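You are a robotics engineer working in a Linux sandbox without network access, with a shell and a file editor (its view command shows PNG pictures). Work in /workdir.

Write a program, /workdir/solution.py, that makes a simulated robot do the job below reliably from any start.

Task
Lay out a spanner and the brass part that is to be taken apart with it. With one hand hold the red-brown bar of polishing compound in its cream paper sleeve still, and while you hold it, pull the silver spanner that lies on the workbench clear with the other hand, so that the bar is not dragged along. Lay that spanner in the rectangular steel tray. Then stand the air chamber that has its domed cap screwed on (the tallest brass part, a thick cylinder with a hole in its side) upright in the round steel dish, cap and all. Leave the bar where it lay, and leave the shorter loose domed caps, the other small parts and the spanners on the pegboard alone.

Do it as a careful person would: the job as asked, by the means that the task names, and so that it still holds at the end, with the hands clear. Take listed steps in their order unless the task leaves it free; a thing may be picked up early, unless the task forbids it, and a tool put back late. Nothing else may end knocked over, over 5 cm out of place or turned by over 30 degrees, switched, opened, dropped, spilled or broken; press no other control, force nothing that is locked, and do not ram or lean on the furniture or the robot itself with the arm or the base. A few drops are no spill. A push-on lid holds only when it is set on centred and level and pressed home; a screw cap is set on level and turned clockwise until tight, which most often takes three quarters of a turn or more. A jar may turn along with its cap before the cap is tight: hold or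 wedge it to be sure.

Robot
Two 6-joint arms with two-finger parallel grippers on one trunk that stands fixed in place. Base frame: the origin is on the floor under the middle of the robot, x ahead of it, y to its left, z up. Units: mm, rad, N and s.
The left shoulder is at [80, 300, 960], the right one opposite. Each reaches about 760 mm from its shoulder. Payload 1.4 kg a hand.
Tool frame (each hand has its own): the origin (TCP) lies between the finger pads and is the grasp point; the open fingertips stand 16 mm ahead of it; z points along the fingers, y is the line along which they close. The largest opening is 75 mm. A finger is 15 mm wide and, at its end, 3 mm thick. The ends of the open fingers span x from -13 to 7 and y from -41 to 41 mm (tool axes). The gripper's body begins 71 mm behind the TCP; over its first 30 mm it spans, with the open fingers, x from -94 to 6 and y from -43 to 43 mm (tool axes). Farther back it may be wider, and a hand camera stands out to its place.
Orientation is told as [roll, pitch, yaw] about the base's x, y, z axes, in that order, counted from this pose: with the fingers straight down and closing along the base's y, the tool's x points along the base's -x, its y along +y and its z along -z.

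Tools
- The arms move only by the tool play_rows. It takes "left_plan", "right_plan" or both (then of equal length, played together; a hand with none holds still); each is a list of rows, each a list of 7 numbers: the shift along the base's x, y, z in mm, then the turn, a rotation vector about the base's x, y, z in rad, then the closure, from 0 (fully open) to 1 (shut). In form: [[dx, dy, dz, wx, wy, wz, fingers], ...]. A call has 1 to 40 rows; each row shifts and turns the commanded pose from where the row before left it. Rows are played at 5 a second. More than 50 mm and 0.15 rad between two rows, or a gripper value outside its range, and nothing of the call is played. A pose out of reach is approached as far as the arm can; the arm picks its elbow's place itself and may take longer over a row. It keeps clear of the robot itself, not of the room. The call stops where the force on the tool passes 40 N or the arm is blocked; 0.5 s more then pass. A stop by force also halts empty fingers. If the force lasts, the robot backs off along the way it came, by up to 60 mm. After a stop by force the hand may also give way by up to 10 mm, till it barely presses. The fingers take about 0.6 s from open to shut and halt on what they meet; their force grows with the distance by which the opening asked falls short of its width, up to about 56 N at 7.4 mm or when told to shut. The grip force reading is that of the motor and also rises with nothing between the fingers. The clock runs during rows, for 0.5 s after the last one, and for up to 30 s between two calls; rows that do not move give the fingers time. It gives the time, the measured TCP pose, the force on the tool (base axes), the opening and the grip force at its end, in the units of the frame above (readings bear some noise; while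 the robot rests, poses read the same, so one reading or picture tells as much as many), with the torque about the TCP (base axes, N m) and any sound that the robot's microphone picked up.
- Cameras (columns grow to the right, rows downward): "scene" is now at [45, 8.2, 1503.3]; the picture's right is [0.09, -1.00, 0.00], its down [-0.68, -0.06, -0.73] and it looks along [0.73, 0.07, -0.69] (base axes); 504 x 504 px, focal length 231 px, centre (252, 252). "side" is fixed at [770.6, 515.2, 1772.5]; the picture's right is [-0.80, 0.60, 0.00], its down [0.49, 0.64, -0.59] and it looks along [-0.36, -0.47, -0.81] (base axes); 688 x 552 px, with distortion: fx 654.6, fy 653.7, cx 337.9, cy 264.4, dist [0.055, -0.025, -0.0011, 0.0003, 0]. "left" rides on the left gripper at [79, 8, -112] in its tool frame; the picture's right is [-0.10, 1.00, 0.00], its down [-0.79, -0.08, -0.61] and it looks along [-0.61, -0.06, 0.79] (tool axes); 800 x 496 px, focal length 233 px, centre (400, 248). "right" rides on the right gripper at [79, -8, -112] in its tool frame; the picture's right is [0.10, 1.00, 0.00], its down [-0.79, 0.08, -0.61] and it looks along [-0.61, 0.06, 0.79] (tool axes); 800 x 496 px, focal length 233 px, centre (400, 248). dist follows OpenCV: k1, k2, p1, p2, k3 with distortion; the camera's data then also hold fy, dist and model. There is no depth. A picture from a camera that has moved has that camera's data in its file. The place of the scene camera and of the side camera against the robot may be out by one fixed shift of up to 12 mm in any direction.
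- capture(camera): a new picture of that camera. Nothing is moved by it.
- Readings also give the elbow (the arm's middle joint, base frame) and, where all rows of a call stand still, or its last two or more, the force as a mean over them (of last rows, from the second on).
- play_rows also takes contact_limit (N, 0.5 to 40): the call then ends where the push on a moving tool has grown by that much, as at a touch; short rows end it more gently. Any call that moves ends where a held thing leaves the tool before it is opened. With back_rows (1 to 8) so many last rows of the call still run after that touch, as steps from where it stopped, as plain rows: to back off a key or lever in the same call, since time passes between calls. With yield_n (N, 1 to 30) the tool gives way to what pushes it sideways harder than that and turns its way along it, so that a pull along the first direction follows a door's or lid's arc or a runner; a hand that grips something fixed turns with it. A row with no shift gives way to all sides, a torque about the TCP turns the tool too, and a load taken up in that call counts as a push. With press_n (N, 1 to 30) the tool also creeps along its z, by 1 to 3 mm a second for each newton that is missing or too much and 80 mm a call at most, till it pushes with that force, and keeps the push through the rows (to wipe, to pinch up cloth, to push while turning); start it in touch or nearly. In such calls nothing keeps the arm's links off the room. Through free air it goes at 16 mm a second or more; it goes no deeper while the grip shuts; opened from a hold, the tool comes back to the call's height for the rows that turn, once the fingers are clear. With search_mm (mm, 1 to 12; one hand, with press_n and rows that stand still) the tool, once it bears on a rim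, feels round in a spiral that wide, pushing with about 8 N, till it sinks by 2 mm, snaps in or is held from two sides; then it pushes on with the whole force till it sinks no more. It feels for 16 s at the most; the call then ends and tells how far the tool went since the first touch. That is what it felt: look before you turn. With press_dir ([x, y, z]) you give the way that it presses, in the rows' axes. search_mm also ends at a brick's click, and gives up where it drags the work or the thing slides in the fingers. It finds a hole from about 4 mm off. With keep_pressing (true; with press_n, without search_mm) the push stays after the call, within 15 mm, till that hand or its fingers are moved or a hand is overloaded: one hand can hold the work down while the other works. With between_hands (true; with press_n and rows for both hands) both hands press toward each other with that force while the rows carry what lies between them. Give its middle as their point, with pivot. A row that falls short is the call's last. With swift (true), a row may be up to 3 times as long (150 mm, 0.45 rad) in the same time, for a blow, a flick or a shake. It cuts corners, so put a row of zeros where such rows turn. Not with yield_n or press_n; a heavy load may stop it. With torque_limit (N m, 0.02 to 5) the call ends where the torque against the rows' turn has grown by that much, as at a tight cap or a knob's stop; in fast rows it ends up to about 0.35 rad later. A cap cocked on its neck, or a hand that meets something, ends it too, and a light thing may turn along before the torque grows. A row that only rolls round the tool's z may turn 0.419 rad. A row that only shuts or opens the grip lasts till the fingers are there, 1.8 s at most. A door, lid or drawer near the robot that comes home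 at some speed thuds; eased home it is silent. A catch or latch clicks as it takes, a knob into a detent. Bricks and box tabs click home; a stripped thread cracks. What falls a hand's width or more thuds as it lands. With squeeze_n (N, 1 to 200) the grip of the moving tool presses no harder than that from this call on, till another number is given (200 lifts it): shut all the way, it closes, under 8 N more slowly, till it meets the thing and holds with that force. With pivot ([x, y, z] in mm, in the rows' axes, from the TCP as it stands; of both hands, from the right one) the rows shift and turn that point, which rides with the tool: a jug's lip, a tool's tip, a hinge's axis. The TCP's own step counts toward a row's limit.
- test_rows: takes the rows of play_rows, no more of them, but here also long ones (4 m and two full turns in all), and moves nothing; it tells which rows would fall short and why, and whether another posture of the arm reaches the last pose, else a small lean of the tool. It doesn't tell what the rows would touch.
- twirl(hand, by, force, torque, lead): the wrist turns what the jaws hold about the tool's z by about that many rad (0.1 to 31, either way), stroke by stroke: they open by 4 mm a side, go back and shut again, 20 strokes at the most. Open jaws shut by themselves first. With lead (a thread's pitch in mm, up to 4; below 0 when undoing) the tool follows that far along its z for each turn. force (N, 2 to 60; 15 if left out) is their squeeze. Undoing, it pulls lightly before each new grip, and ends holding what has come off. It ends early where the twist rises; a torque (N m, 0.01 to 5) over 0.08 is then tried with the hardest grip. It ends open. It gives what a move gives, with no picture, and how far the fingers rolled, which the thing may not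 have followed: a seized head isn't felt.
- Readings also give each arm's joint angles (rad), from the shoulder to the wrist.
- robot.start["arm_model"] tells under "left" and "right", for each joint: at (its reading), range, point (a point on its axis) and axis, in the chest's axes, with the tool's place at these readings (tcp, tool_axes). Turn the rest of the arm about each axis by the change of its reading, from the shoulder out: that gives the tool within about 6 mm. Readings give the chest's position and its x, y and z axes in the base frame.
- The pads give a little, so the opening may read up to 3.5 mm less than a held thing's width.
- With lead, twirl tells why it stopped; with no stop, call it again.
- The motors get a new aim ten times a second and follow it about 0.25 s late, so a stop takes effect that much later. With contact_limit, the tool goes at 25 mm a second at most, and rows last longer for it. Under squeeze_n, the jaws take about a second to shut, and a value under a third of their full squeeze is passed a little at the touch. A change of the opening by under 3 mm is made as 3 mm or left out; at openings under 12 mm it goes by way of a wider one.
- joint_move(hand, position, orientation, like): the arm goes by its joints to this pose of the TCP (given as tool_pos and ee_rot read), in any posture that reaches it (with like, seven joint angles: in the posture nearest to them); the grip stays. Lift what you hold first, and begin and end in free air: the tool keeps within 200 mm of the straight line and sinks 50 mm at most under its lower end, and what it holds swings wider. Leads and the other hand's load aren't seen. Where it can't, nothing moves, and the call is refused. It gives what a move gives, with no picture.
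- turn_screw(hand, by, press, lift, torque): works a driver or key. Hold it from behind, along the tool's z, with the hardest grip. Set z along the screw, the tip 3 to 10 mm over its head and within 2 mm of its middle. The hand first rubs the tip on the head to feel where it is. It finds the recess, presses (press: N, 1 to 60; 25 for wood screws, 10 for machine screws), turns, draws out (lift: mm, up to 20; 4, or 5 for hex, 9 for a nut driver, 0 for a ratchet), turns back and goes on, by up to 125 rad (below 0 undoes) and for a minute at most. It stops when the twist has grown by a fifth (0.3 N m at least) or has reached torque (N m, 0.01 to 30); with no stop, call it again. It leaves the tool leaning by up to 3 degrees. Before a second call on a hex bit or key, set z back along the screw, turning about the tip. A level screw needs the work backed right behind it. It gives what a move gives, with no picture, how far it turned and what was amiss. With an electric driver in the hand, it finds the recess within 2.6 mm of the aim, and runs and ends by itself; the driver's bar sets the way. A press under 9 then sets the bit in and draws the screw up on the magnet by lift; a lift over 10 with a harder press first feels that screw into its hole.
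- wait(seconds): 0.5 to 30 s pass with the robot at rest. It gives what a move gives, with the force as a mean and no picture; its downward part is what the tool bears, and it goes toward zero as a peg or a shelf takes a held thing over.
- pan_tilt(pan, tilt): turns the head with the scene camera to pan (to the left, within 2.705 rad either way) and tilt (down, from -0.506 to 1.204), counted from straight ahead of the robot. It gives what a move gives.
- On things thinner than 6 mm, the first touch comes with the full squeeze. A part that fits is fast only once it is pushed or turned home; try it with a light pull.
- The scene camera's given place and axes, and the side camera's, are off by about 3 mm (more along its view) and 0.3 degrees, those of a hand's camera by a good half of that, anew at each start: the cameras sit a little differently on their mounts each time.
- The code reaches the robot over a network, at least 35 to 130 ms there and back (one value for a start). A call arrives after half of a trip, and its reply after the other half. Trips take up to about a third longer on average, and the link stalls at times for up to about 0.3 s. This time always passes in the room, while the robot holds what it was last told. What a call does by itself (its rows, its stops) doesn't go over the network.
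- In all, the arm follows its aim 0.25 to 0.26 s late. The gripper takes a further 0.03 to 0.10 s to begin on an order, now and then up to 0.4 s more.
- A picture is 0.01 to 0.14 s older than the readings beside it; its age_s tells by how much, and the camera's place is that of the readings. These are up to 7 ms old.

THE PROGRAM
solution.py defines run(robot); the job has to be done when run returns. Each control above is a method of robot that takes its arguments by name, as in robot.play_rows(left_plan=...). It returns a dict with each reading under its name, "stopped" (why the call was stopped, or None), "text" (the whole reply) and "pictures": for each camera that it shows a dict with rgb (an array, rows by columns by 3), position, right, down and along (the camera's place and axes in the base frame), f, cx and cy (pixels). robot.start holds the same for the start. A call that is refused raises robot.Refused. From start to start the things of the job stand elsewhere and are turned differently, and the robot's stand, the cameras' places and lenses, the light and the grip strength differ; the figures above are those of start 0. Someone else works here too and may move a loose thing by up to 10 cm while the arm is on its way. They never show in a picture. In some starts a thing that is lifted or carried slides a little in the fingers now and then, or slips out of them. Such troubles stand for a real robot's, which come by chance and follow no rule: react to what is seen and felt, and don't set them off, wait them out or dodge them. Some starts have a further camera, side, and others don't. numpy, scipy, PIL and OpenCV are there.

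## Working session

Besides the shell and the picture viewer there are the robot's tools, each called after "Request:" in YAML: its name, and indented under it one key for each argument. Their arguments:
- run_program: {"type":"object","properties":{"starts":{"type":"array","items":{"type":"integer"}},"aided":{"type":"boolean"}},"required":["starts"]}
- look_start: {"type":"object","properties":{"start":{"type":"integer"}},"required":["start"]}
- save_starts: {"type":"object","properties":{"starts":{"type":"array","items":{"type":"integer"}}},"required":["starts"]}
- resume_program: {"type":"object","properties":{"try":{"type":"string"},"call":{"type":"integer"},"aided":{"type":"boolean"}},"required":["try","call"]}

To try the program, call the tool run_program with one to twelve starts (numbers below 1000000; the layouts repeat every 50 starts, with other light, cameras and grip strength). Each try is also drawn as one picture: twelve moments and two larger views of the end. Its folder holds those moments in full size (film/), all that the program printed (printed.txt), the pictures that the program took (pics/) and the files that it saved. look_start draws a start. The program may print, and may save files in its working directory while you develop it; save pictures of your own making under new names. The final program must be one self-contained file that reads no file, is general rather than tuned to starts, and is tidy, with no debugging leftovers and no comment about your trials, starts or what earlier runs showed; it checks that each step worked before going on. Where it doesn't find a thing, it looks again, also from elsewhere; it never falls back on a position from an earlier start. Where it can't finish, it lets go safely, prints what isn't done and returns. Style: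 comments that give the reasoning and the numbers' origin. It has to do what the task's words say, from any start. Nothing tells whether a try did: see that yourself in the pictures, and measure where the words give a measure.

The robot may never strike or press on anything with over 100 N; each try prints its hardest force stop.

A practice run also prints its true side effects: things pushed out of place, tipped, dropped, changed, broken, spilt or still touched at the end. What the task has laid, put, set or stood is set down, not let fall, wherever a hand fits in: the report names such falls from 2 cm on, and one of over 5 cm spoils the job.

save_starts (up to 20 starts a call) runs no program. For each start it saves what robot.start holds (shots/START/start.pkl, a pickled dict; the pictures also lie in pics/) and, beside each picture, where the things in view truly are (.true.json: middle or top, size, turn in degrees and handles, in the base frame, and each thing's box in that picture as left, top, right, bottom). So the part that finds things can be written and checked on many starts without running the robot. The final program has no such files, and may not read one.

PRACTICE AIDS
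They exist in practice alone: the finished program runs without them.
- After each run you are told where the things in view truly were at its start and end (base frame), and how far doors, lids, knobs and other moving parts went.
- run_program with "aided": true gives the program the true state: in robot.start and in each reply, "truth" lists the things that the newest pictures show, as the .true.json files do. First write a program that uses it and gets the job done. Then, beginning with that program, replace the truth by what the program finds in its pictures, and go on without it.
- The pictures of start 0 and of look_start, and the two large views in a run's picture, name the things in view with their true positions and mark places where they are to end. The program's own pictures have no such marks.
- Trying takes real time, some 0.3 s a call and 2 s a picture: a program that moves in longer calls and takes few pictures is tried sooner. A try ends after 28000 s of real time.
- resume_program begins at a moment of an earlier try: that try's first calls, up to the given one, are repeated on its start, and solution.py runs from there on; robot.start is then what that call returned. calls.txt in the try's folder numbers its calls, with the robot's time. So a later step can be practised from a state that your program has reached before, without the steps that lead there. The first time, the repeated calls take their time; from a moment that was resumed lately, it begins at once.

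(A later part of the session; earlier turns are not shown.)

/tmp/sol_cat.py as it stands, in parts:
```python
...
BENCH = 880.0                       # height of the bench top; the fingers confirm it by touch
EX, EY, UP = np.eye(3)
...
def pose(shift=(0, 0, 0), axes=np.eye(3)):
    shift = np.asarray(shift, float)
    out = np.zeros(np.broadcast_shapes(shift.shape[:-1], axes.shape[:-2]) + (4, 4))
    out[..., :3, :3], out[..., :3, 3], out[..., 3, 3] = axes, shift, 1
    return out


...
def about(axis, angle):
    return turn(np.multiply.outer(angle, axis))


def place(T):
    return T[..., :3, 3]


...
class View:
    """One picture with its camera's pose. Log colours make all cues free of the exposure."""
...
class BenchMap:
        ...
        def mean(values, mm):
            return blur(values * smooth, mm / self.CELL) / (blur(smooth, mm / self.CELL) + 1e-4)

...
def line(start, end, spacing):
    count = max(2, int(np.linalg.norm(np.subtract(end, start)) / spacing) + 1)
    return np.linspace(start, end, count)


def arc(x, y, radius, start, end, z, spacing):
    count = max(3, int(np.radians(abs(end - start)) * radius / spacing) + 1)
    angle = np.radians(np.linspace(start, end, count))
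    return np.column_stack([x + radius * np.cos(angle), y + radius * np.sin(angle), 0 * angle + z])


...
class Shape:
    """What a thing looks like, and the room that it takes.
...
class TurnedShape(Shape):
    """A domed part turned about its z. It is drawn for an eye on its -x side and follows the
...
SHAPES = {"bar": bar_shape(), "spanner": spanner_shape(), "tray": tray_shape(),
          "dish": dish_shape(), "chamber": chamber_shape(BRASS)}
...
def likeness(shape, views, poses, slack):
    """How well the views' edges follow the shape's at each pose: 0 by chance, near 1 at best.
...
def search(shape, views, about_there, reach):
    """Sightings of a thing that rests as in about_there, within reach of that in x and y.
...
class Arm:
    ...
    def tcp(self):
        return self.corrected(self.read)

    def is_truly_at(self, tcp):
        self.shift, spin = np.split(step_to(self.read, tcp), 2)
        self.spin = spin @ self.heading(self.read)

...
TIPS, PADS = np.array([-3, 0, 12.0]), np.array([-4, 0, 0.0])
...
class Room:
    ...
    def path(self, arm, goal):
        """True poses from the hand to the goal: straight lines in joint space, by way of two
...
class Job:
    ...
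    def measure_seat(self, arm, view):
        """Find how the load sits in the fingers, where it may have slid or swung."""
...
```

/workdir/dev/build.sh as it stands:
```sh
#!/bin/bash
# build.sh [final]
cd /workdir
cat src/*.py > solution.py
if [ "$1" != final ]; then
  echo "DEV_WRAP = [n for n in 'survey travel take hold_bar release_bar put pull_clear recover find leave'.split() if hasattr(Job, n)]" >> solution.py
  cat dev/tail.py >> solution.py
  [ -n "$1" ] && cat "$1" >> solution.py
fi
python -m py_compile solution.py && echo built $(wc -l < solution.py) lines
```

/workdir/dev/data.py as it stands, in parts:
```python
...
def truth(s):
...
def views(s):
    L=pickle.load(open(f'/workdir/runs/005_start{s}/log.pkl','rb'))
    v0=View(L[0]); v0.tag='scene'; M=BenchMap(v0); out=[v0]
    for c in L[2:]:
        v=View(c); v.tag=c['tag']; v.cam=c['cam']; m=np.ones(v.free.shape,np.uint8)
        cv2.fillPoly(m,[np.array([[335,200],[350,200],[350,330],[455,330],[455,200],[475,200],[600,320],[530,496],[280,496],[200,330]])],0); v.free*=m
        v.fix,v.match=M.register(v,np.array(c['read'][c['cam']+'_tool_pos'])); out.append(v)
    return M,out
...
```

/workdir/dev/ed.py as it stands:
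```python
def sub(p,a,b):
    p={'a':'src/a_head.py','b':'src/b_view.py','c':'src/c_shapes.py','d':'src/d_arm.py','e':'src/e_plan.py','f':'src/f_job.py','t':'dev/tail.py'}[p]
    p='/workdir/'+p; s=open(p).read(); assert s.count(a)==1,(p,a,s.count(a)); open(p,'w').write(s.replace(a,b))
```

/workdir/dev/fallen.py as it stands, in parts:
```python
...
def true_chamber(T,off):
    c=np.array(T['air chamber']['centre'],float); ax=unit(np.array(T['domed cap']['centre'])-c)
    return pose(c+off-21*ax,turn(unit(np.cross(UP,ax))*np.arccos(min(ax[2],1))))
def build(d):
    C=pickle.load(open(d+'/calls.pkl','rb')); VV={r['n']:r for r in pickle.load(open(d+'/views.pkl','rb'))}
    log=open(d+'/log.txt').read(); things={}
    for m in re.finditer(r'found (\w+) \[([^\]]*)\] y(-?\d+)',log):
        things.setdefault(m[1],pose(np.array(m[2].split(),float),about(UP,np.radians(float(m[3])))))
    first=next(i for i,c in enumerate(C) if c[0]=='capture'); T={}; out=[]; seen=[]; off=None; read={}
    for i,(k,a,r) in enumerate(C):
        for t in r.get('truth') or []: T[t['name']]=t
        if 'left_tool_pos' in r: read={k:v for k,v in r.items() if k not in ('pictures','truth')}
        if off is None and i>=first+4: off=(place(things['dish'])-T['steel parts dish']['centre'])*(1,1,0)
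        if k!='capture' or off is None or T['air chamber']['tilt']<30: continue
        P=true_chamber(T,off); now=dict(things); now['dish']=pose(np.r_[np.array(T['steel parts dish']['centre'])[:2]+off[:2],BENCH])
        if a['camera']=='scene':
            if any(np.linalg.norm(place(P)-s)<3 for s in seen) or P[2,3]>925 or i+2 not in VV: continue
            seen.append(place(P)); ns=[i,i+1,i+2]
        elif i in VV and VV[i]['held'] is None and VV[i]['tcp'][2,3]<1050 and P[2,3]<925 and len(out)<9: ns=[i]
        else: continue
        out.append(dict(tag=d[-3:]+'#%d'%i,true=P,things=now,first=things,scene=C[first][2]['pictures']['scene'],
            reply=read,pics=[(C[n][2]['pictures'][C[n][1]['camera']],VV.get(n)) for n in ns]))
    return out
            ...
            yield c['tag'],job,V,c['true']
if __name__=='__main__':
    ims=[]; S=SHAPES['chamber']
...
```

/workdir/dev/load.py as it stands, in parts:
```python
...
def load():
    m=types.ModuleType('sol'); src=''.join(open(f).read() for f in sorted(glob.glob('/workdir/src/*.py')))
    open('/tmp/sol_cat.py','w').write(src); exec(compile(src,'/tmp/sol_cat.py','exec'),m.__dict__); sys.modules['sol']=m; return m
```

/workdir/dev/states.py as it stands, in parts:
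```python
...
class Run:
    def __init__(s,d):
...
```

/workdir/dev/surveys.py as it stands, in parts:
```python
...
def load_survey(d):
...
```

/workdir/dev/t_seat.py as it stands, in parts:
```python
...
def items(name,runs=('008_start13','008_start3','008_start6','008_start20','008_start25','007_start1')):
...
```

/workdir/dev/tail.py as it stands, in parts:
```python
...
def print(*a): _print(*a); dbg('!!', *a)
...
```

View /tmp/o.png

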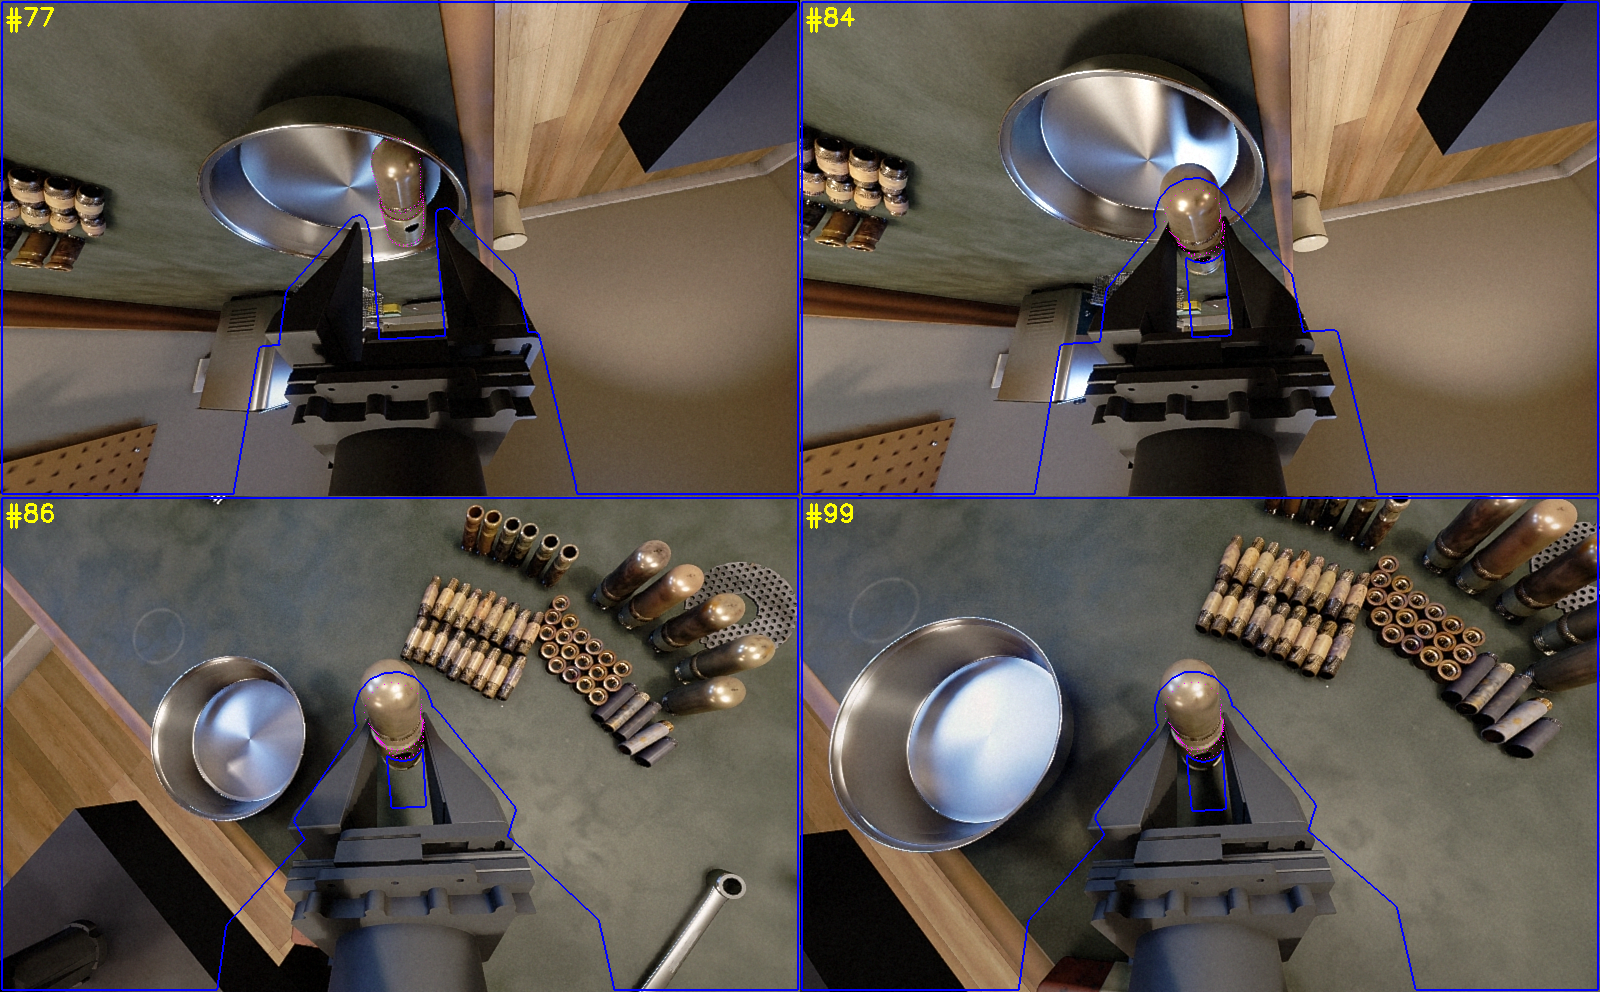

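```bash
cd /workdir/dev && export OMP_NUM_THREADS=1 OPENBLAS_NUM_THREADS=1 && cat t_seat2.py | head -40; cat states.py
```

```text
from states import *
import sys
np.set_printoptions(precision=0,suppress=True,formatter={'float':lambda x:'%4.0f'%x})
cfg=eval(sys.argv[1]); pats=sys.argv[2:] or ['012','013']
E={}
for R in runs(*pats):
    last={}
    for st in R.S:
        arm=R.set(st,'after')
        if not arm.load: continue
        old=arm.seat; first=arm.first_seat
        v=R.job.capture(arm.hand); v.camera=arm.tcp@np.linalg.inv(arm.read)@v.camera; R.job.hide_arms(v,arm)
        sc=lambda:likeness(SHAPES[arm.load],[v],(arm.tcp@arm.seat)[None],.3)[0]
        row=[(R.err(arm.load,arm.tcp@old),sc())]
        for i,pl in enumerate(cfg):
            v=R.job.capture(arm.hand); v.camera=arm.tcp@np.linalg.inv(arm.read)@v.camera
            sol.SEAT_PLAY.update(spanner=np.array(pl[0]),chamber=np.array(pl[1]))
            k=(i,first.tobytes()); arm.seat=last.get(k,first); t=time.time(); R.job.measure_seat(arm,v); last[k]=arm.seat; row.append((R.err(arm.load,arm.tcp@arm.seat),sc()))
        E.setdefault(arm.load,[]).append([np.r_[np.hypot(*e[:2]),abs(e[2:]),s] for e,s in row])
        if max(np.hypot(*e[:2]) for e,s in row)>7 or max(abs(e[3:]).max() for e,s in row)>3.5: print(R.tag[4:],st['n'],arm.load[:2],*['%s %.2f'%r for r in row])
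np.set_printoptions(precision=2,formatter={})
for n,e in E.items(): print(n,len(e)); print(np.sqrt((np.array(e)**2).mean(0)))
print(time.time()-t)
from data import *
import sol,copy
def runs(*pats):
    for p in pats:
        for d in sorted(glob.glob('/workdir/runs/'+p+'*')):
            if glob.glob(d+'/states.pkl'): yield Run(d)
class Run:
    def __init__(s,d):
        s.d=d; s.tag=d.split('/')[-1]; s.C=pickle.load(open(d+'/calls.pkl','rb')); s.S=pickle.load(open(d+'/states.pkl','rb'))
        class R:
            start=s.C[0][2]
            def capture(_,camera): return s.C[s.n][2]
        s.job=Job(R()); s.n=next(i for i,c in enumerate(s.C) if c[0]=='capture'); s.scene=s.job.capture('scene'); s.job.bench=BenchMap(s.scene)
        T0={}
        for c in s.C[:s.S[2]['n']]:
            for t in c[2].get('truth') or []: T0.setdefault(t['name'],t)
        th=s.S[2]["before"]["things"]; s.job.bench.rule_out_the_rest([apply(th[n],SHAPES[n].solid) for n in th]); s.marks=[(np.array(T0[N[n]]['centre'][:2]),place(th[n])[:2]-T0[N[n]]['centre'][:2]) for n in th if N[n] in T0]
    def offset(s,p):
        w=np.array([1/(np.linalg.norm(a-p[:2])**2+60**2) for a,_ in s.marks]); return np.r_[w@np.array([b for _,b in s.marks])/w.sum(),0]
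    def set(s,st,when='before'):
        s.n=st['n']; s.job.things.clear(); s.job.things.update(copy.deepcopy(st[when]['things']))
        for a in s.job.arms: a.__dict__.update(copy.deepcopy(st[when]['arms'][a.hand]))
        return next(a for a in s.job.arms if a.hand==st['hand'])
    def true(s,name):
        for i in range(s.n,-1,-1):
            for t in s.C[i][2].get('truth') or []:
                if t['name']==N[name]: return t
    def err(s,name,T):
        t=s.true(name); c=np.array(t['centre']); loc={'chamber':21,'spanner':4,'bar':13,'tray':11,'dish':21}[name]
        e=(T@[0,0,loc,1])[:3]-c-s.offset(c)
        per=np.degrees(SHAPES[name].period); dy=(np.degrees(np.arctan2(T[1,0],T[0,0]))-t['yaw']+per/2)%per-per/2 if per else 0
        return np.r_[e,dy,np.degrees(np.arccos(min(1,T[2,2])))-t['tilt']]
```

```bash
cd /workdir/dev && export OMP_NUM_THREADS=1 OPENBLAS_NUM_THREADS=1 && sed -i 's/ s.job.bench.rule_out_the_rest(\[apply(th\[n\],SHAPES\[n\].solid) for n in th\]);/ s.job.first_view=s.scene;/' states.py && cat > held.py <<'E'
# held-chamber views with the true axis
from fallen import *
import sol
def buildh(d):
    C=pickle.load(open(d+'/calls.pkl','rb')); VV={r['n']:r for r in pickle.load(open(d+'/views.pkl','rb'))}; T={}; out=[]
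    for i,(k,a,r) in enumerate(C):
        for t in r.get('truth') or []: T[t['name']]=t
        if 'left_tool_pos' in r: read={k:v for k,v in r.items() if k not in ('pictures','truth')}
        if i in VV and VV[i]['held'] and VV[i]['held'][0]=='chamber':
            names={t['name'] for t in r['truth']}
            if not {'air chamber','domed cap'}<=names: continue
            caps=[t for t in r['truth'] if t['name']=='domed cap']; T['domed cap']=min(caps,key=lambda t:np.linalg.norm(np.subtract(t['centre'],T['air chamber']['centre'])))
            out.append(dict(tag=d.split('/')[-1].replace('_start','/')+'#%d'%i,true=true_chamber(T,0),tilt=T['air chamber']['tilt'],pic=r['pictures'][a['camera']],rec=VV[i],read=read,hand=a['camera']))
    return out
def held(*pats):
    for p in pats:
      for d in sorted(glob.glob('/workdir/runs/'+p+'*')):
        if not os.path.exists(d+'/views.pkl'): continue
        f='/workdir/dev/cache/held_'+d.split('/')[-1]+'.pkl'
        if not os.path.exists(f): pickle.dump(buildh(d),open(f,'wb'))
        yield from pickle.load(open(f,'rb'))
def trial(c,swing=0):
    class R: start=c['read']
    job=Job(R()); arm=next(a for a in job.arms if a.hand==c['hand']); arm.is_truly_at(c['rec']['tcp']); arm.load='chamber'
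    v=View(c['pic']); v.camera=c['rec']['camera']; H=c['rec']['held'][1]; T=c['true'].copy()
    # true axis, at the place where the program saw the body
    T[:3,3]=(H@[0,0,30,1])[:3]-30*T[:3,2]; seat=np.linalg.inv(arm.tcp)@T
    arm.first_seat=arm.seat=pose(PADS,about(EY,swing))@pose(-PADS)@seat
    job.measure_seat(arm,v); F=arm.tcp@arm.seat
    return np.degrees(np.arccos(min(1,F[:3,2]@T[:3,2]))), np.degrees(np.arctan2(seat[0,2],-seat[2,2])), likeness(SHAPES['chamber'],[v],F[None],.3)[0]
def shape(dome_sp=3,bands=((15, 0.5), (15, 3.5), (14.2, 42), (13.8, 49.5), (13.8, 52.5)),band_sp=3):
    flanks = [line((0, s * r, z0), (0, s * r, z1), 2.5) for s in (1, -1) for r, z0, z1 in ((14.6, 2, 42), (12.5, 42, 74))]
    S0=SHAPES['chamber']; S=TurnedShape.__new__(TurnedShape); S.dome_centre=74.5*UP
    dome = arc(0, 0, 13, -90, 90, 0, dome_sp)[:, ::-1] + S.dome_centre
    Shape.__init__(S,flanks+[arc(0, 0, r, 100, 260, z, band_sp) for r,z in bands]+[dome],S0.patches,S0.solid,0)
    S.on_dome = np.arange(len(S.points)) > len(S.points) - len(dome); return S
if __name__=='__main__':
    import multiprocessing as mp
    L=list(held('016','017','018','019')); L=[c for i,c in enumerate(L) if i%3==0 or '121' in c['tag']]
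    V=[shape(),shape(1),shape(1.5,band_sp=5)]
    def one(i):
        o=[]
        for S in V:
            SHAPES['chamber']=S; r=[trial(L[i],s) for s in (0,.2,-.2)]; o.append([x[0] for x in r])
        return L[i]['tag'],r[0][1],np.array(o)
    with mp.Pool(2) as p: R=p.map(one,range(len(L)))
    for t,pitch,o in R: print(t,'%.0f'%pitch,*o.round())
    print(np.sqrt((np.array([o for *_,o in R])**2).mean(0)))
E
time python held.py
```

```text
016/14#90 -29 [ 1. 11.  7.] [1. 2. 7.] [ 1.  2. 11.]
016/14#106 -30 [0. 8. 7.] [3. 3. 6.] [ 0.  1. 10.]
016/15#92 -30 [ 0.  5. 13.] [ 0.  4. 13.] [ 1. 11. 11.]
016/52#86 -30 [ 0.  1. 12.] [ 0.  1. 10.] [ 0.  3. 12.]
016/58#84 -29 [ 0. 11.  7.] [ 0. 10.  7.] [ 0. 10.  7.]
016/58#98 -31 [0. 1. 7.] [0. 2. 6.] [ 0.  0. 11.]
016/59#215 -31 [ 1.  2. 12.] [ 1.  6. 11.] [ 1. 12. 11.]
017/102#94 -29 [ 0. 12. 11.] [ 0. 11. 12.] [ 0. 11. 11.]
017/18#88 -31 [ 0.  1. 11.] [ 1.  1. 11.] [ 0.  5. 10.]
017/18#102 -30 [1. 2. 5.] [1. 4. 5.] [ 1. 11.  6.]
017/56#118 -40 [ 0.  5. 12.] [ 1.  6. 12.] [ 0.  9. 11.]
017/66#91 -40 [ 1. 10. 10.] [ 1. 11. 10.] [ 1. 11. 12.]
018/109#28 -29 [ 1.  3. 11.] [ 1.  4. 11.] [1. 1. 7.]
018/109#42 -30 [ 0.  8. 12.] [ 0.  0. 12.] [ 0. 10. 12.]
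018/13#36 -51 [0. 8. 3.] [ 0. 10.  3.] [ 0. 10. 11.]
018/23#32 -39 [ 0.  2. 11.] [ 1.  2. 11.] [ 0.  3. 11.]
018/51#29 -30 [ 4.  4. 10.] [ 4.  6. 10.] [0. 6. 9.]
018/54#34 -30 [ 0. 11. 11.] [ 0. 11. 12.] [ 0. 11. 11.]
018/56#29 -40 [ 1.  7. 11.] [ 2.  7. 11.] [ 1.  7. 11.]
019/119#28 -30 [0. 1. 9.] [1. 4. 9.] [ 0.  6. 10.]
019/119#57 -101 [0. 1. 2.] [0. 0. 2.] [0. 2. 0.]
019/119#67 -101 [0. 1. 1.] [0. 0. 1.] [0. 1. 0.]
019/119#77 -101 [0. 0. 0.] [0. 0. 0.] [0. 2. 0.]
019/119#87 -101 [0. 1. 1.] [0. 0. 0.] [0. 0. 0.]
019/119#97 -101 [0. 0. 1.] [0. 0. 0.] [0. 1. 1.]
019/119#107 -101 [0. 1. 1.] [0. 0. 0.] [0. 0. 0.]
019/119#117 -101 [0. 1. 1.] [0. 0. 0.] [0. 1. 0.]
019/119#127 -101 [0. 1. 1.] [0. 0. 1.] [0. 0. 0.]
019/119#137 -101 [0. 0. 1.] [0. 0. 0.] [0. 0. 0.]
019/119#147 -101 [0. 0. 0.] [0. 0. 0.] [0. 1. 0.]
019/120#51 -80 [1. 1. 3.] [1. 4. 3.] [1. 1. 4.]
019/120#58 -80 [ 1. 17.  4.] [1. 2. 4.] [ 1. 12. 11.]
019/120#66 -80 [1. 1. 4.] [1. 4. 4.] [1. 2. 8.]
019/120#74 -80 [ 1. 18.  4.] [1. 2. 4.] [ 1.  2. 11.]
019/120#82 -80 [ 1. 12.  4.] [1. 3. 4.] [ 1. 12.  8.]
019/120#90 -80 [1. 2. 4.] [1. 2. 4.] [1. 2. 8.]
019/120#98 -80 [1. 2. 4.] [1. 4. 4.] [1. 2. 5.]
019/120#106 -80 [ 1. 18.  4.] [1. 4. 4.] [1. 1. 8.]
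019/120#114 -80 [ 1. 18.  5.] [1. 3. 4.] [ 1.  2. 10.]
019/120#122 -80 [1. 4. 4.] [1. 4. 2.] [1. 1. 4.]
019/120#130 -80 [ 1. 12.  5.] [1. 4. 5.] [1. 2. 9.]
019/121#29 -31 [0. 4. 7.] [2. 3. 7.] [3. 5. 6.]
019/121#58 -56 [ 0. 10. 11.] [ 1. 10. 10.] [ 1. 11. 11.]
019/121#84 61 [ 1. 13. 12.] [ 1. 10. 12.] [ 0. 10. 12.]
019/121#86 60 [ 0. 12.  2.] [ 0. 10.  1.] [ 0.  9. 10.]
019/121#92 61 [ 0.  9. 15.] [ 0.  6. 11.] [ 0. 11. 11.]
019/121#99 61 [1. 9. 9.] [ 1. 11.  1.] [ 1. 11.  4.]
019/121#120 -39 [ 1.  2. 12.] [ 1.  8. 12.] [ 1. 10. 11.]
019/121#122 -41 [ 1.  2. 11.] [ 1. 11. 11.] [ 1.  3. 12.]
019/121#126 -39 [ 2.  9. 12.] [ 0. 11. 11.] [ 2. 11. 11.]
019/121#133 -40 [0. 0. 9.] [0. 0. 9.] [ 0.  1. 10.]
019/122#75 39 [1. 1. 1.] [0. 3. 1.] [1. 4. 1.]
019/122#81 39 [1. 8. 1.] [1. 1. 1.] [1. 1. 1.]
019/122#87 39 [2. 4. 1.] [1. 4. 4.] [1. 5. 1.]
019/122#93 39 [1. 1. 1.] [1. 3. 1.] [1. 1. 1.]
019/122#99 39 [1. 3. 1.] [1. 1. 1.] [1. 1. 1.]
019/122#105 39 [1. 5. 1.] [1. 3. 1.] [1. 1. 1.]
019/122#111 39 [1. 5. 4.] [1. 4. 3.] [1. 3. 6.]
[[0.9  7.57 7.49]
 [0.99 5.58 7.19]
 [0.75 6.58 8.33]]
real	5m9.528s
user	4m54.420s
sys	0m27.770s
```

```bash
cd /workdir/dev && export OMP_NUM_THREADS=1 OPENBLAS_NUM_THREADS=1 && cat t_all.py; cat > t_ch.py <<'E'
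from surveys import *
from held import shape
import multiprocessing as mp
SS=[shape(3),shape(1.2)]
def one(d):
    V=load_survey(d)
    if not V: return
    T=truth(int(d.split('start')[-1]))['chamber']; o=[]
    for S in SS:
        F=search(S,V,pose((530,0,BENCH)),(220,600)); near=[np.linalg.norm(place(f.pose)-place(T))<25 for f in F]
        o.append((max([f.score for f,n in zip(F,near) if n],default=0),max([f.score for f,n in zip(F,near) if not n],default=0)))
    return d.split('/')[-1],np.array(o)
ds=[d for p in ('008','013','014','016','017','018','019') for d in sorted(glob.glob('/workdir/runs/'+p+'*')) if int(d.split('start')[-1])%50!=4]
with mp.Pool(2) as p: R=[r for r in p.map(one,ds) if r]
A=np.array([r[1] for r in R]); print(len(A)); print('true sorted',np.sort(A[:,:,0],0)[:6].T); print('false sorted',np.sort(A[:,:,1],0)[-6:].T); print('ratio',np.sort(A[:,:,0]/(A[:,:,1]+1e-3),0)[:6].T)
E
time python t_ch.py
```

```text
from surveys import *
names=sys.argv[1].split(',')
for tag,V,T in surveys(*(sys.argv[2:] or ('008','013','014'))):
    b=polish(SHAPES['bar'],V,T['bar']); off=place(b.pose)-place(T['bar']); s=tag.ljust(13)
    for n in names:
        S=SHAPES[n]
        F=sum([search(S,V[k:]+V[:k],pose((530,0,BENCH)),(220,600)) for k in range(1)],[])
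        F.sort(key=lambda f:-f.score); e=lambda f,m: place(f.pose)-place(T[m])-off
        s+=' | %s e%.2f s%.2f err%s'%(n,F[0].edges,F[0].score,e(F[0],n)[:2].round(0))
        far=[f for f in F if np.linalg.norm(e(f,n))>60]
        if far: 
            m=min(T,key=lambda m:np.linalg.norm(e(far[0],m))); s+=' far %.2f %s %.0f'%(far[0].score,m,np.linalg.norm(e(far[0],m)))
    print(s,flush=True)
41
true sorted [[0.24 0.28 0.28 0.28 0.28 0.29]
 [0.25 0.28 0.29 0.29 0.3  0.3 ]]
false sorted [[0.07 0.08 0.08 0.08 0.09 0.1 ]
 [0.07 0.07 0.07 0.07 0.08 0.08]]
ratio [[2.68 3.6  3.71 3.84 3.85 4.19]
 [3.79 4.11 4.32 4.36 4.41 4.54]]
real	0m45.147s
user	0m44.954s
sys	0m1.722s
```

```bash
cd /workdir/dev && python - <<'E'
from ed import sub
sub('c','dome = arc(0, 0, dome_radius, -90, 90, 0, 3)[:, ::-1] + self.dome_centre','dome = arc(0, 0, dome_radius, -90, 90, 0, 1.2)[:, ::-1] + self.dome_centre')
E
./build.sh; cat lg.sh sum.sh summ.py
```

```text
built 1751 lines
#!/bin/bash
# lg.sh RUNDIR : condensed log
grep -v '^   #' /workdir/runs/$1*/log.txt | cut -c1-${2:-190}
#!/bin/bash
# sum.sh RUN : only the notable lines
for d in /workdir/runs/$1*; do echo "== ${d##*/}"; grep -h '^!!\|  grip \|Traceback\|Error\|^done\|stopped' $d/log.txt | cut -c1-120 | tr '\n' '|' | sed 's/  */ /g; s/Done: the spanner lies in the tray and the chamber stands in the dish/OK/'; echo; done
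import pickle, json, sys, numpy as np, glob
for s in sorted(int(x.split('/')[1]) for x in glob.glob('shots/*')):
    st=pickle.load(open(f'shots/{s}/start.pkl','rb'))
    T={}
    for c in st['pictures']:
        for t in json.load(open(f'shots/{s}/pics/000_{c}.true.json'))['things']:
            T.setdefault(t['name'],t)
    def f(n):
        t=T.get(n)
        if not t: return '   none'
        return '%s %s %4.0f'%(np.array(t['centre']).astype(int),np.array(t['size']).astype(int),t['yaw'])
    print(s, list(st['pictures']), st['chest position'], st['left_tool_pos'], st['right_tool_pos'], st['head pan, tilt'])
    for n in ['bar of polishing compound','13 mm spanner','steel parts tray','steel parts dish','air chamber','domed cap']:
        print('    ',n[:12].ljust(12),f(n))
    print('     others', [n for n in T if n not in ['bar of polishing compound','13 mm spanner','steel parts tray','steel parts dish','air chamber','domed cap']])
```

Request:
run_program:
  starts: [109,53,19,20,21,22]
  aided: true

```text
start 109: the program ran to its end; ended at 329 s after 200 calls; force stops 0; side effects: none; picture: runs/020_start109/film.png
truly, at the start (base frame, mm): bar of polishing compound middle [564.0, -40.0, 893.0], turned 42.0 degrees; 13 mm spanner middle [509.0, -173.0, 884.0], turned -158.0 degrees; parts tray top [438.0, -449.0, 884.0], turned 121.0 degrees; air chamber middle [550.0, 90.0, 901.0], turned -90.0 degrees; dish top [477.0, 336.0, 894.0], turned 11.0 degrees; steel parts dish middle [477.0, 336.0, 901.0], turned 11.0 degrees; steel parts tray middle [438.0, -449.0, 891.0], turned 121.0 degrees; domed cap middle [550.0, 90.0, 942.0], turned -90.0 degrees; threaded pipe nipple middle [638.0, 148.0, 886.0], turned -77.0 degrees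; threaded pipe nipple middle [643.0, 136.0, 886.0], turned -77.0 degrees; threaded pipe nipple middle [649.0, 124.0, 886.0], turned -77.0 degrees; vent button middle [670.0, -435.0, 912.0], slid to -0.0 (shut 0.0, open 4.0); threaded pipe nipple middle [652.0, 110.0, 886.0], turned -81.0 degrees; threaded pipe nipple middle [679.0, 164.0, 886.0], turned -73.0 degrees; threaded pipe nipple middle [653.0, 97.0, 886.0], turned -81.0 degrees; sealing pad middle [690.0, -380.0, 983.0], slid to -0.0 (shut 0.0, open 13.0)
truly, at the end (base frame, mm): bar of polishing compound middle [568.0, -42.0, 893.0], turned 42.0 degrees; 13 mm spanner middle [437.0, -451.0, 888.0], turned 150.0 degrees; parts tray top [437.0, -450.0, 884.0], turned 122.0 degrees; air chamber middle [491.0, 338.0, 915.0], turned 118.0 degrees; dish top [477.0, 336.0, 894.0], turned 11.0 degrees; domed cap middle [491.0, 338.0, 956.0], turned 118.0 degrees; steel parts dish middle [477.0, 336.0, 901.0], turned 11.0 degrees; steel parts tray middle [437.0, -450.0, 891.0], turned 122.0 degrees; clamp ram middle [690.0, -380.0, 1050.0], slid to 0.0 (shut 0.0, open 32.0); clamp lever middle [710.0, -358.0, 1090.0], turned to 0.0 degrees (shut 0.0, open 90.0); sealing pad middle [690.0, -380.0, 983.0], slid to -0.0 (shut 0.0, open 13.0); hand pump middle [680.0, -480.0, 1003.0], slid to -0.0 (shut 0.0, open 40.0); threaded pipe nipple middle [638.0, 148.0, 886.0], turned -77.0 degrees; vent button middle [670.0, -435.0, 912.0], slid to -0.0 (shut 0.0, open 4.0); threaded pipe nipple middle [643.0, 136.0, 886.0], turned -77.0 degrees; threaded pipe nipple middle [649.0, 124.0, 886.0], turned -77.0 degrees
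truly, parts that move: vent button slides from 0 (shut) to 4 (open) mm: -0 at the start, -0 to -0 on the way, -0 at the end; sealing pad slides from 0 (shut) to 13 (open) mm: -0 at the start, -0 to -0 on the way, -0 at the end; clamp ram slides from 0 (shut) to 32 (open) mm: 0 at the start, 0 to 0 on the way, 0 at the end; hand pump slides from 0 (shut) to 40 (open) mm: -0 at the start, -0 to -0 on the way, -0 at the end; clamp lever turns from 0 (shut) to 90 (open) degrees: 0 at the start, 0 to 0 on the way, 0 at the end; cleaner timer turns from 0 (shut) to 270 (open) degrees: 0 at the start, 0 to 0 on the way, 0 at the end
Trying again: the spanner has slipped out.
Trying again: stopped in row 6 (left hand): the held thing left the tool; the commanded pose is now the measured one.
Trying again: the chamber has slipped out.
Done: the spanner lies in the tray and the chamber stands in the dish.

start 53: the program ran to its end; ended at 165 s after 108 calls; force stops 0; side effects: none; picture: runs/020_start53/film.png
truly, at the start (base frame, mm): bar of polishing compound middle [497.0, 98.0, 893.0], turned -137.0 degrees; 13 mm spanner middle [465.0, -43.0, 884.0], turned -163.0 degrees; parts tray top [425.0, -311.0, 884.0], turned -105.0 degrees; air chamber middle [550.0, 190.0, 901.0], turned -90.0 degrees; dish top [549.0, 389.0, 894.0], turned -72.0 degrees; steel parts tray middle [425.0, -311.0, 891.0], turned -105.0 degrees; steel parts dish middle [549.0, 389.0, 901.0], turned -72.0 degrees; domed cap middle [550.0, 190.0, 942.0], turned -90.0 degrees; threaded pipe nipple middle [638.0, 248.0, 886.0], turned -77.0 degrees; threaded pipe nipple middle [643.0, 236.0, 886.0], turned -77.0 degrees; threaded pipe nipple middle [649.0, 224.0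, 886.0], turned -77.0 degrees; threaded pipe nipple middle [652.0, 210.0, 886.0], turned -81.0 degrees; threaded pipe nipple middle [653.0, 197.0, 886.0], turned -81.0 degrees; tin of wax middle [630.0, -470.0, 891.0], turned -90.0 degrees; lid of the wax tin middle [630.0, -470.0, 900.0], turned -90.0 degrees; vent button middle [670.0, -335.0, 912.0], slid to -0.0 (shut 0.0, open 4.0)
truly, at the end (base frame, mm): bar of polishing compound middle [498.0, 97.0, 893.0], turned -137.0 degrees; 13 mm spanner middle [425.0, -310.0, 888.0], turned 105.0 degrees; parts tray top [425.0, -311.0, 884.0], turned -105.0 degrees; air chamber middle [555.0, 389.0, 915.0], turned -155.0 degrees; dish top [549.0, 389.0, 894.0], turned -72.0 degrees; domed cap middle [555.0, 389.0, 956.0], turned -155.0 degrees; steel parts tray middle [425.0, -311.0, 891.0], turned -105.0 degrees; steel parts dish middle [549.0, 389.0, 901.0], turned -72.0 degrees; clamp ram middle [690.0, -280.0, 1050.0], slid to 0.0 (shut 0.0, open 32.0); hand pump middle [680.0, -380.0, 1003.0], slid to -0.0 (shut 0.0, open 40.0); clamp lever middle [710.0, -258.0, 1090.0], turned to 0.0 degrees (shut 0.0, open 90.0); sealing pad middle [690.0, -280.0, 983.0], slid to -0.0 (shut 0.0, open 13.0); threaded pipe nipple middle [638.0, 248.0, 886.0], turned -77.0 degrees; vent button middle [670.0, -335.0, 912.0], slid to -0.0 (shut 0.0, open 4.0); threaded pipe nipple middle [643.0, 236.0, 886.0], turned -77.0 degrees; threaded pipe nipple middle [649.0, 224.0, 886.0], turned -77.0 degrees
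truly, parts that move: vent button slides from 0 (shut) to 4 (open) mm: -0 at the start, -0 to -0 on the way, -0 at the end; parts scale tare button slides from 0 (shut) to 2 (open) mm: -0 at the start, -0 to -0 on the way, -0 at the end; hand pump slides from 0 (shut) to 40 (open) mm: -0 at the start, -0 to -0 on the way, -0 at the end; clamp ram slides from 0 (shut) to 32 (open) mm: 0 at the start, 0 to 0 on the way, 0 at the end; clamp lever turns from 0 (shut) to 90 (open) degrees: 0 at the start, 0 to 0 on the way, 0 at the end; sealing pad slides from 0 (shut) to 13 (open) mm: -0 at the start, -0 to -0 on the way, -0 at the end
Done: the spanner lies in the tray and the chamber stands in the dish.

start 19: the program ran to its end; ended at 164 s after 105 calls; force stops 0; side effects: none; picture: runs/020_start19/film.png
truly, at the start (base frame, mm): bar of polishing compound middle [485.0, 57.0, 893.0], turned -177.0 degrees; 13 mm spanner middle [580.0, -75.0, 884.0], turned -139.0 degrees; parts tray top [524.0, -278.0, 884.0], turned -21.0 degrees; air chamber middle [550.0, 190.0, 901.0], turned -90.0 degrees; dish top [481.0, 381.0, 894.0], turned 84.0 degrees; steel parts dish middle [481.0, 381.0, 901.0], turned 84.0 degrees; steel parts tray middle [524.0, -278.0, 891.0], turned -21.0 degrees; domed cap middle [550.0, 190.0, 942.0], turned -90.0 degrees; threaded pipe nipple middle [638.0, 248.0, 886.0], turned -77.0 degrees; threaded pipe nipple middle [643.0, 236.0, 886.0], turned -77.0 degrees; threaded pipe nipple middle [649.0, 224.0, 886.0], turned -77.0 degrees; threaded pipe nipple middle [652.0, 210.0, 886.0], turned -81.0 degrees; threaded pipe nipple middle [653.0, 197.0, 886.0], turned -81.0 degrees; tin of wax middle [630.0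, -470.0, 891.0], turned -90.0 degrees; lid of the wax tin middle [630.0, -470.0, 900.0], turned -90.0 degrees; vent button middle [670.0, -335.0, 912.0], slid to -0.0 (shut 0.0, open 4.0)
truly, at the end (base frame, mm): bar of polishing compound middle [486.0, 55.0, 893.0], turned -178.0 degrees; 13 mm spanner middle [522.0, -281.0, 888.0], turned 127.0 degrees; parts tray top [523.0, -280.0, 884.0], turned -22.0 degrees; air chamber middle [482.0, 382.0, 915.0], turned 30.0 degrees; dish top [481.0, 381.0, 894.0], turned 84.0 degrees; domed cap middle [482.0, 382.0, 956.0], turned 30.0 degrees; steel parts dish middle [481.0, 381.0, 901.0], turned 84.0 degrees; steel parts tray middle [523.0, -280.0, 891.0], turned -22.0 degrees; clamp ram middle [690.0, -280.0, 1050.0], slid to 0.0 (shut 0.0, open 32.0); clamp lever middle [710.0, -258.0, 1090.0], turned to 0.0 degrees (shut 0.0, open 90.0); hand pump middle [680.0, -380.0, 1003.0], slid to -0.0 (shut 0.0, open 40.0); sealing pad middle [690.0, -280.0, 983.0], slid to -0.0 (shut 0.0, open 13.0); threaded pipe nipple middle [638.0, 248.0, 886.0], turned -77.0 degrees; threaded pipe nipple middle [643.0, 236.0, 886.0], turned -77.0 degrees; vent button middle [670.0, -335.0, 912.0], slid to -0.0 (shut 0.0, open 4.0); threaded pipe nipple middle [649.0, 224.0, 886.0], turned -77.0 degrees
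truly, parts that move: vent button slides from 0 (shut) to 4 (open) mm: -0 at the start, -0 to -0 on the way, -0 at the end; sealing pad slides from 0 (shut) to 13 (open) mm: -0 at the start, -0 to -0 on the way, -0 at the end; hand pump slides from 0 (shut) to 40 (open) mm: -0 at the start, -0 to -0 on the way, -0 at the end; clamp ram slides from 0 (shut) to 32 (open) mm: 0 at the start, 0 to 0 on the way, 0 at the end; clamp lever turns from 0 (shut) to 90 (open) degrees: 0 at the start, 0 to 0 on the way, 0 at the end; bristles of the tube brush slides from 0 (shut) to 3 (open) mm: -0 at the start, -0 to -0 on the way, -0 at the end
Done: the spanner lies in the tray and the chamber stands in the dish.

start 20: the program ran to its end; ended at 208 s after 135 calls; force stops 0; side effects: none; picture: runs/020_start20/film.png
truly, at the start (base frame, mm): bar of polishing compound middle [460.0, 43.0, 893.0], turned 54.0 degrees; 13 mm spanner middle [547.0, -141.0, 884.0], turned 53.0 degrees; parts tray top [461.0, -370.0, 884.0], turned -78.0 degrees; air chamber middle [600.0, 140.0, 901.0], turned -90.0 degrees; dish top [521.0, 362.0, 894.0], turned 0.0 degrees; steel parts tray middle [461.0, -370.0, 891.0], turned -78.0 degrees; steel parts dish middle [521.0, 362.0, 901.0], turned 0.0 degrees; domed cap middle [600.0, 140.0, 942.0], turned -90.0 degrees; threaded pipe nipple middle [688.0, 198.0, 886.0], turned -77.0 degrees; threaded pipe nipple middle [693.0, 186.0, 886.0], turned -77.0 degrees; threaded pipe nipple middle [699.0, 174.0, 886.0], turned -77.0 degrees; threaded pipe nipple middle [702.0, 160.0, 886.0], turned -81.0 degrees; threaded pipe nipple middle [703.0, 147.0, 886.0], turned -81.0 degrees; threaded pipe nipple middle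 [729.0, 214.0, 886.0], turned -73.0 degrees; threaded pipe nipple middle [709.0, 135.0, 886.0], turned -79.0 degrees; tin of wax middle [680.0, -520.0, 891.0], turned -90.0 degrees
truly, at the end (base frame, mm): bar of polishing compound middle [459.0, 44.0, 893.0], turned 54.0 degrees; 13 mm spanner middle [463.0, -371.0, 888.0], turned -47.0 degrees; parts tray top [463.0, -371.0, 884.0], turned -77.0 degrees; air chamber middle [525.0, 365.0, 915.0], turned 15.0 degrees; dish top [521.0, 362.0, 894.0], turned 0.0 degrees; domed cap middle [525.0, 365.0, 956.0], turned 15.0 degrees; steel parts dish middle [521.0, 362.0, 901.0], turned 0.0 degrees; steel parts tray middle [463.0, -371.0, 891.0], turned -77.0 degrees; clamp ram middle [740.0, -330.0, 1050.0], slid to 0.0 (shut 0.0, open 32.0); clamp lever middle [760.0, -308.0, 1090.0], turned to 0.0 degrees (shut 0.0, open 90.0); sealing pad middle [740.0, -330.0, 983.0], slid to -0.0 (shut 0.0, open 13.0); hand pump middle [730.0, -430.0, 1003.0], slid to -0.0 (shut 0.0, open 40.0); threaded pipe nipple middle [688.0, 198.0, 886.0], turned -77.0 degrees; threaded pipe nipple middle [693.0, 186.0, 886.0], turned -77.0 degrees; vent button middle [720.0, -385.0, 912.0], slid to -0.0 (shut 0.0, open 4.0); threaded pipe nipple middle [699.0, 174.0, 886.0], turned -77.0 degrees
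truly, parts that move: clamp ram slides from 0 (shut) to 32 (open) mm: 0 at the start, 0 to 0 on the way, 0 at the end; hand pump slides from 0 (shut) to 40 (open) mm: -0 at the start, -0 to -0 on the way, -0 at the end; clamp lever turns from 0 (shut) to 90 (open) degrees: 0 at the start, 0 to 0 on the way, 0 at the end; sealing pad slides from 0 (shut) to 13 (open) mm: -0 at the start, -0 to -0 on the way, -0 at the end; vent button slides from 0 (shut) to 4 (open) mm: -0 at the start, -0 to -0 on the way, -0 at the end; gauge needle turns from 0 (shut) to 275 (open) degrees: -0 at the start, -0 to -0 on the way, -0 at the end
Trying again: the spanner has not come to rest.
Trying again: no way is free for the right hand.
Done: the spanner lies in the tray and the chamber stands in the dish.

start 21: the program ran to its end; ended at 173 s after 107 calls; force stops 0; side effects: none; picture: runs/020_start21/film.png
truly, at the start (base frame, mm): bar of polishing compound middle [351.0, 96.0, 893.0], turned 127.0 degrees; 13 mm spanner middle [527.0, -115.0, 884.0], turned -171.0 degrees; parts tray top [470.0, -317.0, 884.0], turned -41.0 degrees; air chamber middle [500.0, 190.0, 901.0], turned -90.0 degrees; dish top [389.0, 314.0, 894.0], turned -165.0 degrees; steel parts dish middle [389.0, 314.0, 901.0], turned -165.0 degrees; domed cap middle [500.0, 190.0, 942.0], turned -90.0 degrees; steel parts tray middle [470.0, -317.0, 891.0], turned -41.0 degrees; threaded pipe nipple middle [588.0, 248.0, 886.0], turned -77.0 degrees; threaded pipe nipple middle [593.0, 236.0, 886.0], turned -77.0 degrees; threaded pipe nipple middle [599.0, 224.0, 886.0], turned -77.0 degrees; threaded pipe nipple middle [602.0, 210.0, 886.0], turned -81.0 degrees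; threaded pipe nipple middle [603.0, 197.0, 886.0], turned -81.0 degrees; threaded pipe nipple middle [609.0, 185.0, 886.0], turned -79.0 degrees; threaded pipe nipple middle [629.0, 264.0, 886.0], turned -73.0 degrees; threaded pipe nipple middle [610.0, 172.0, 886.0], turned -80.0 degrees
truly, at the end (base frame, mm): bar of polishing compound middle [349.0, 95.0, 893.0], turned 128.0 degrees; 13 mm spanner middle [470.0, -316.0, 888.0], turned 110.0 degrees; parts tray top [470.0, -317.0, 884.0], turned -41.0 degrees; air chamber middle [391.0, 312.0, 915.0], turned 180.0 degrees; dish top [389.0, 314.0, 894.0], turned -165.0 degrees; domed cap middle [391.0, 312.0, 956.0], turned 180.0 degrees; clamp ram middle [640.0, -280.0, 1050.0], slid to 0.0 (shut 0.0, open 32.0); steel parts dish middle [389.0, 314.0, 901.0], turned -165.0 degrees; steel parts tray middle [470.0, -317.0, 891.0], turned -41.0 degrees; clamp lever middle [660.0, -258.0, 1090.0], turned to 0.0 degrees (shut 0.0, open 90.0); hand pump middle [630.0, -380.0, 1003.0], slid to -0.0 (shut 0.0, open 40.0); sealing pad middle [640.0, -280.0, 983.0], slid to -0.0 (shut 0.0, open 13.0); vent button middle [620.0, -335.0, 912.0], slid to -0.0 (shut 0.0, open 4.0); threaded pipe nipple middle [588.0, 248.0, 886.0], turned -77.0 degrees; threaded pipe nipple middle [593.0, 236.0, 886.0], turned -77.0 degrees; threaded pipe nipple middle [599.0, 224.0, 886.0], turned -77.0 degrees
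truly, parts that move: parts scale tare button slides from 0 (shut) to 2 (open) mm: -0 at the start, -0 to -0 on the way, -0 at the end; hand pump slides from 0 (shut) to 40 (open) mm: -0 at the start, -0 to -0 on the way, -0 at the end; vent button slides from 0 (shut) to 4 (open) mm: -0 at the start, -0 to -0 on the way, -0 at the end; bristles of the tube brush slides from 0 (shut) to 3 (open) mm: -0 at the start, -0 to -0 on the way, -0 at the end; clamp ram slides from 0 (shut) to 32 (open) mm: 0 at the start, 0 to 0 on the way, 0 at the end; clamp lever turns from 0 (shut) to 90 (open) degrees: 0 at the start, 0 to 0 on the way, 0 at the end; sealing pad slides from 0 (shut) to 13 (open) mm: -0 at the start, -0 to -0 on the way, -0 at the end; gauge needle turns from 0 (shut) to 275 (open) degrees: -0 at the start, -0 to -0 on the way, -0 at the end
Done: the spanner lies in the tray and the chamber stands in the dish.

start 22: the program ran to its end; ended at 291 s after 127 calls; force stops 0; side effects: chamber tipped; chamber was dropped, not set down; picture: runs/020_start22/film.png
truly, at the start (base frame, mm): bar of polishing compound middle [451.0, 106.0, 893.0], turned -95.0 degrees; 13 mm spanner middle [642.0, -95.0, 884.0], turned 174.0 degrees; parts tray top [475.0, -404.0, 884.0], turned -172.0 degrees; air chamber middle [600.0, 140.0, 901.0], turned -90.0 degrees; dish top [543.0, 296.0, 894.0], turned -145.0 degrees; steel parts tray middle [475.0, -404.0, 891.0], turned -172.0 degrees; steel parts dish middle [543.0, 296.0, 901.0], turned -145.0 degrees; domed cap middle [600.0, 140.0, 942.0], turned -90.0 degrees; threaded pipe nipple middle [688.0, 198.0, 886.0], turned -77.0 degrees; threaded pipe nipple middle [693.0,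 186.0, 886.0], turned -77.0 degrees; threaded pipe nipple middle [699.0, 174.0, 886.0], turned -77.0 degrees; threaded pipe nipple middle [702.0, 160.0, 886.0], turned -81.0 degrees; threaded pipe nipple middle [703.0, 147.0, 886.0], turned -81.0 degrees; vent button middle [720.0, -385.0, 912.0], slid to -0.0 (shut 0.0, open 4.0); threaded pipe nipple middle [729.0, 214.0, 886.0], turned -73.0 degrees; threaded pipe nipple middle [709.0, 135.0, 886.0], turned -79.0 degrees
truly, at the end (base frame, mm): bar of polishing compound middle [452.0, 106.0, 893.0], turned -94.0 degrees; 13 mm spanner middle [477.0, -405.0, 888.0], turned 156.0 degrees; parts tray top [476.0, -404.0, 884.0], turned -173.0 degrees; air chamber middle [653.0, 142.0, 898.0], turned -99.0 degrees; dish top [543.0, 296.0, 894.0], turned -145.0 degrees; steel parts dish middle [543.0, 296.0, 901.0], turned -145.0 degrees; steel parts tray middle [476.0, -404.0, 891.0], turned -173.0 degrees; clamp ram middle [740.0, -330.0, 1050.0], slid to 0.0 (shut 0.0, open 32.0); clamp lever middle [760.0, -308.0, 1090.0], turned to 0.0 degrees (shut 0.0, open 90.0); sealing pad middle [740.0, -330.0, 983.0], slid to -0.0 (shut 0.0, open 13.0); hand pump middle [730.0, -430.0, 1003.0], slid to -0.0 (shut 0.0, open 40.0); threaded pipe nipple middle [688.0, 198.0, 886.0], turned -77.0 degrees; threaded pipe nipple middle [693.0, 186.0, 886.0], turned -77.0 degrees; vent button middle [720.0, -385.0, 912.0], slid to -0.0 (shut 0.0, open 4.0); threaded pipe nipple middle [699.0, 174.0, 886.0], turned -77.0 degrees; domed cap middle [692.0, 132.0, 905.0], turned -99.0 degrees
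truly, parts that move: vent button slides from 0 (shut) to 4 (open) mm: -0 at the start, -0 to -0 on the way, -0 at the end; sealing pad slides from 0 (shut) to 13 (open) mm: -0 at the start, -0 to -0 on the way, -0 at the end; clamp ram slides from 0 (shut) to 32 (open) mm: 0 at the start, 0 to 0 on the way, 0 at the end; hand pump slides from 0 (shut) to 40 (open) mm: -0 at the start, -0 to -0 on the way, -0 at the end; clamp lever turns from 0 (shut) to 90 (open) degrees: 0 at the start, 0 to 0 on the way, 0 at the end
Trying again: the chamber has slipped out.
Trying again: there is no grip that would bring the chamber to the dish.
Trying again: there is no grip that would bring the chamber to the dish.
Trying again: there is no grip that would bring the chamber to the dish.
Trying again: there is no grip that would bring the chamber to the dish.
Trying again: there is no grip that would bring the chamber to the dish.
Trying again: there is no grip that would bring the chamber to the dish.
Trying again: there is no grip that would bring the chamber to the dish.
Trying again: there is no grip that would bring the chamber to the dish.
Trying again: there is no grip that would bring the chamber to the dish.
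Trying again: there is no grip that would bring the chamber to the dish.
Trying again: there is no grip that would bring the chamber to the dish.
Not done, as there is no grip that would bring the chamber to the dish: the chamber is not in the dish.
```

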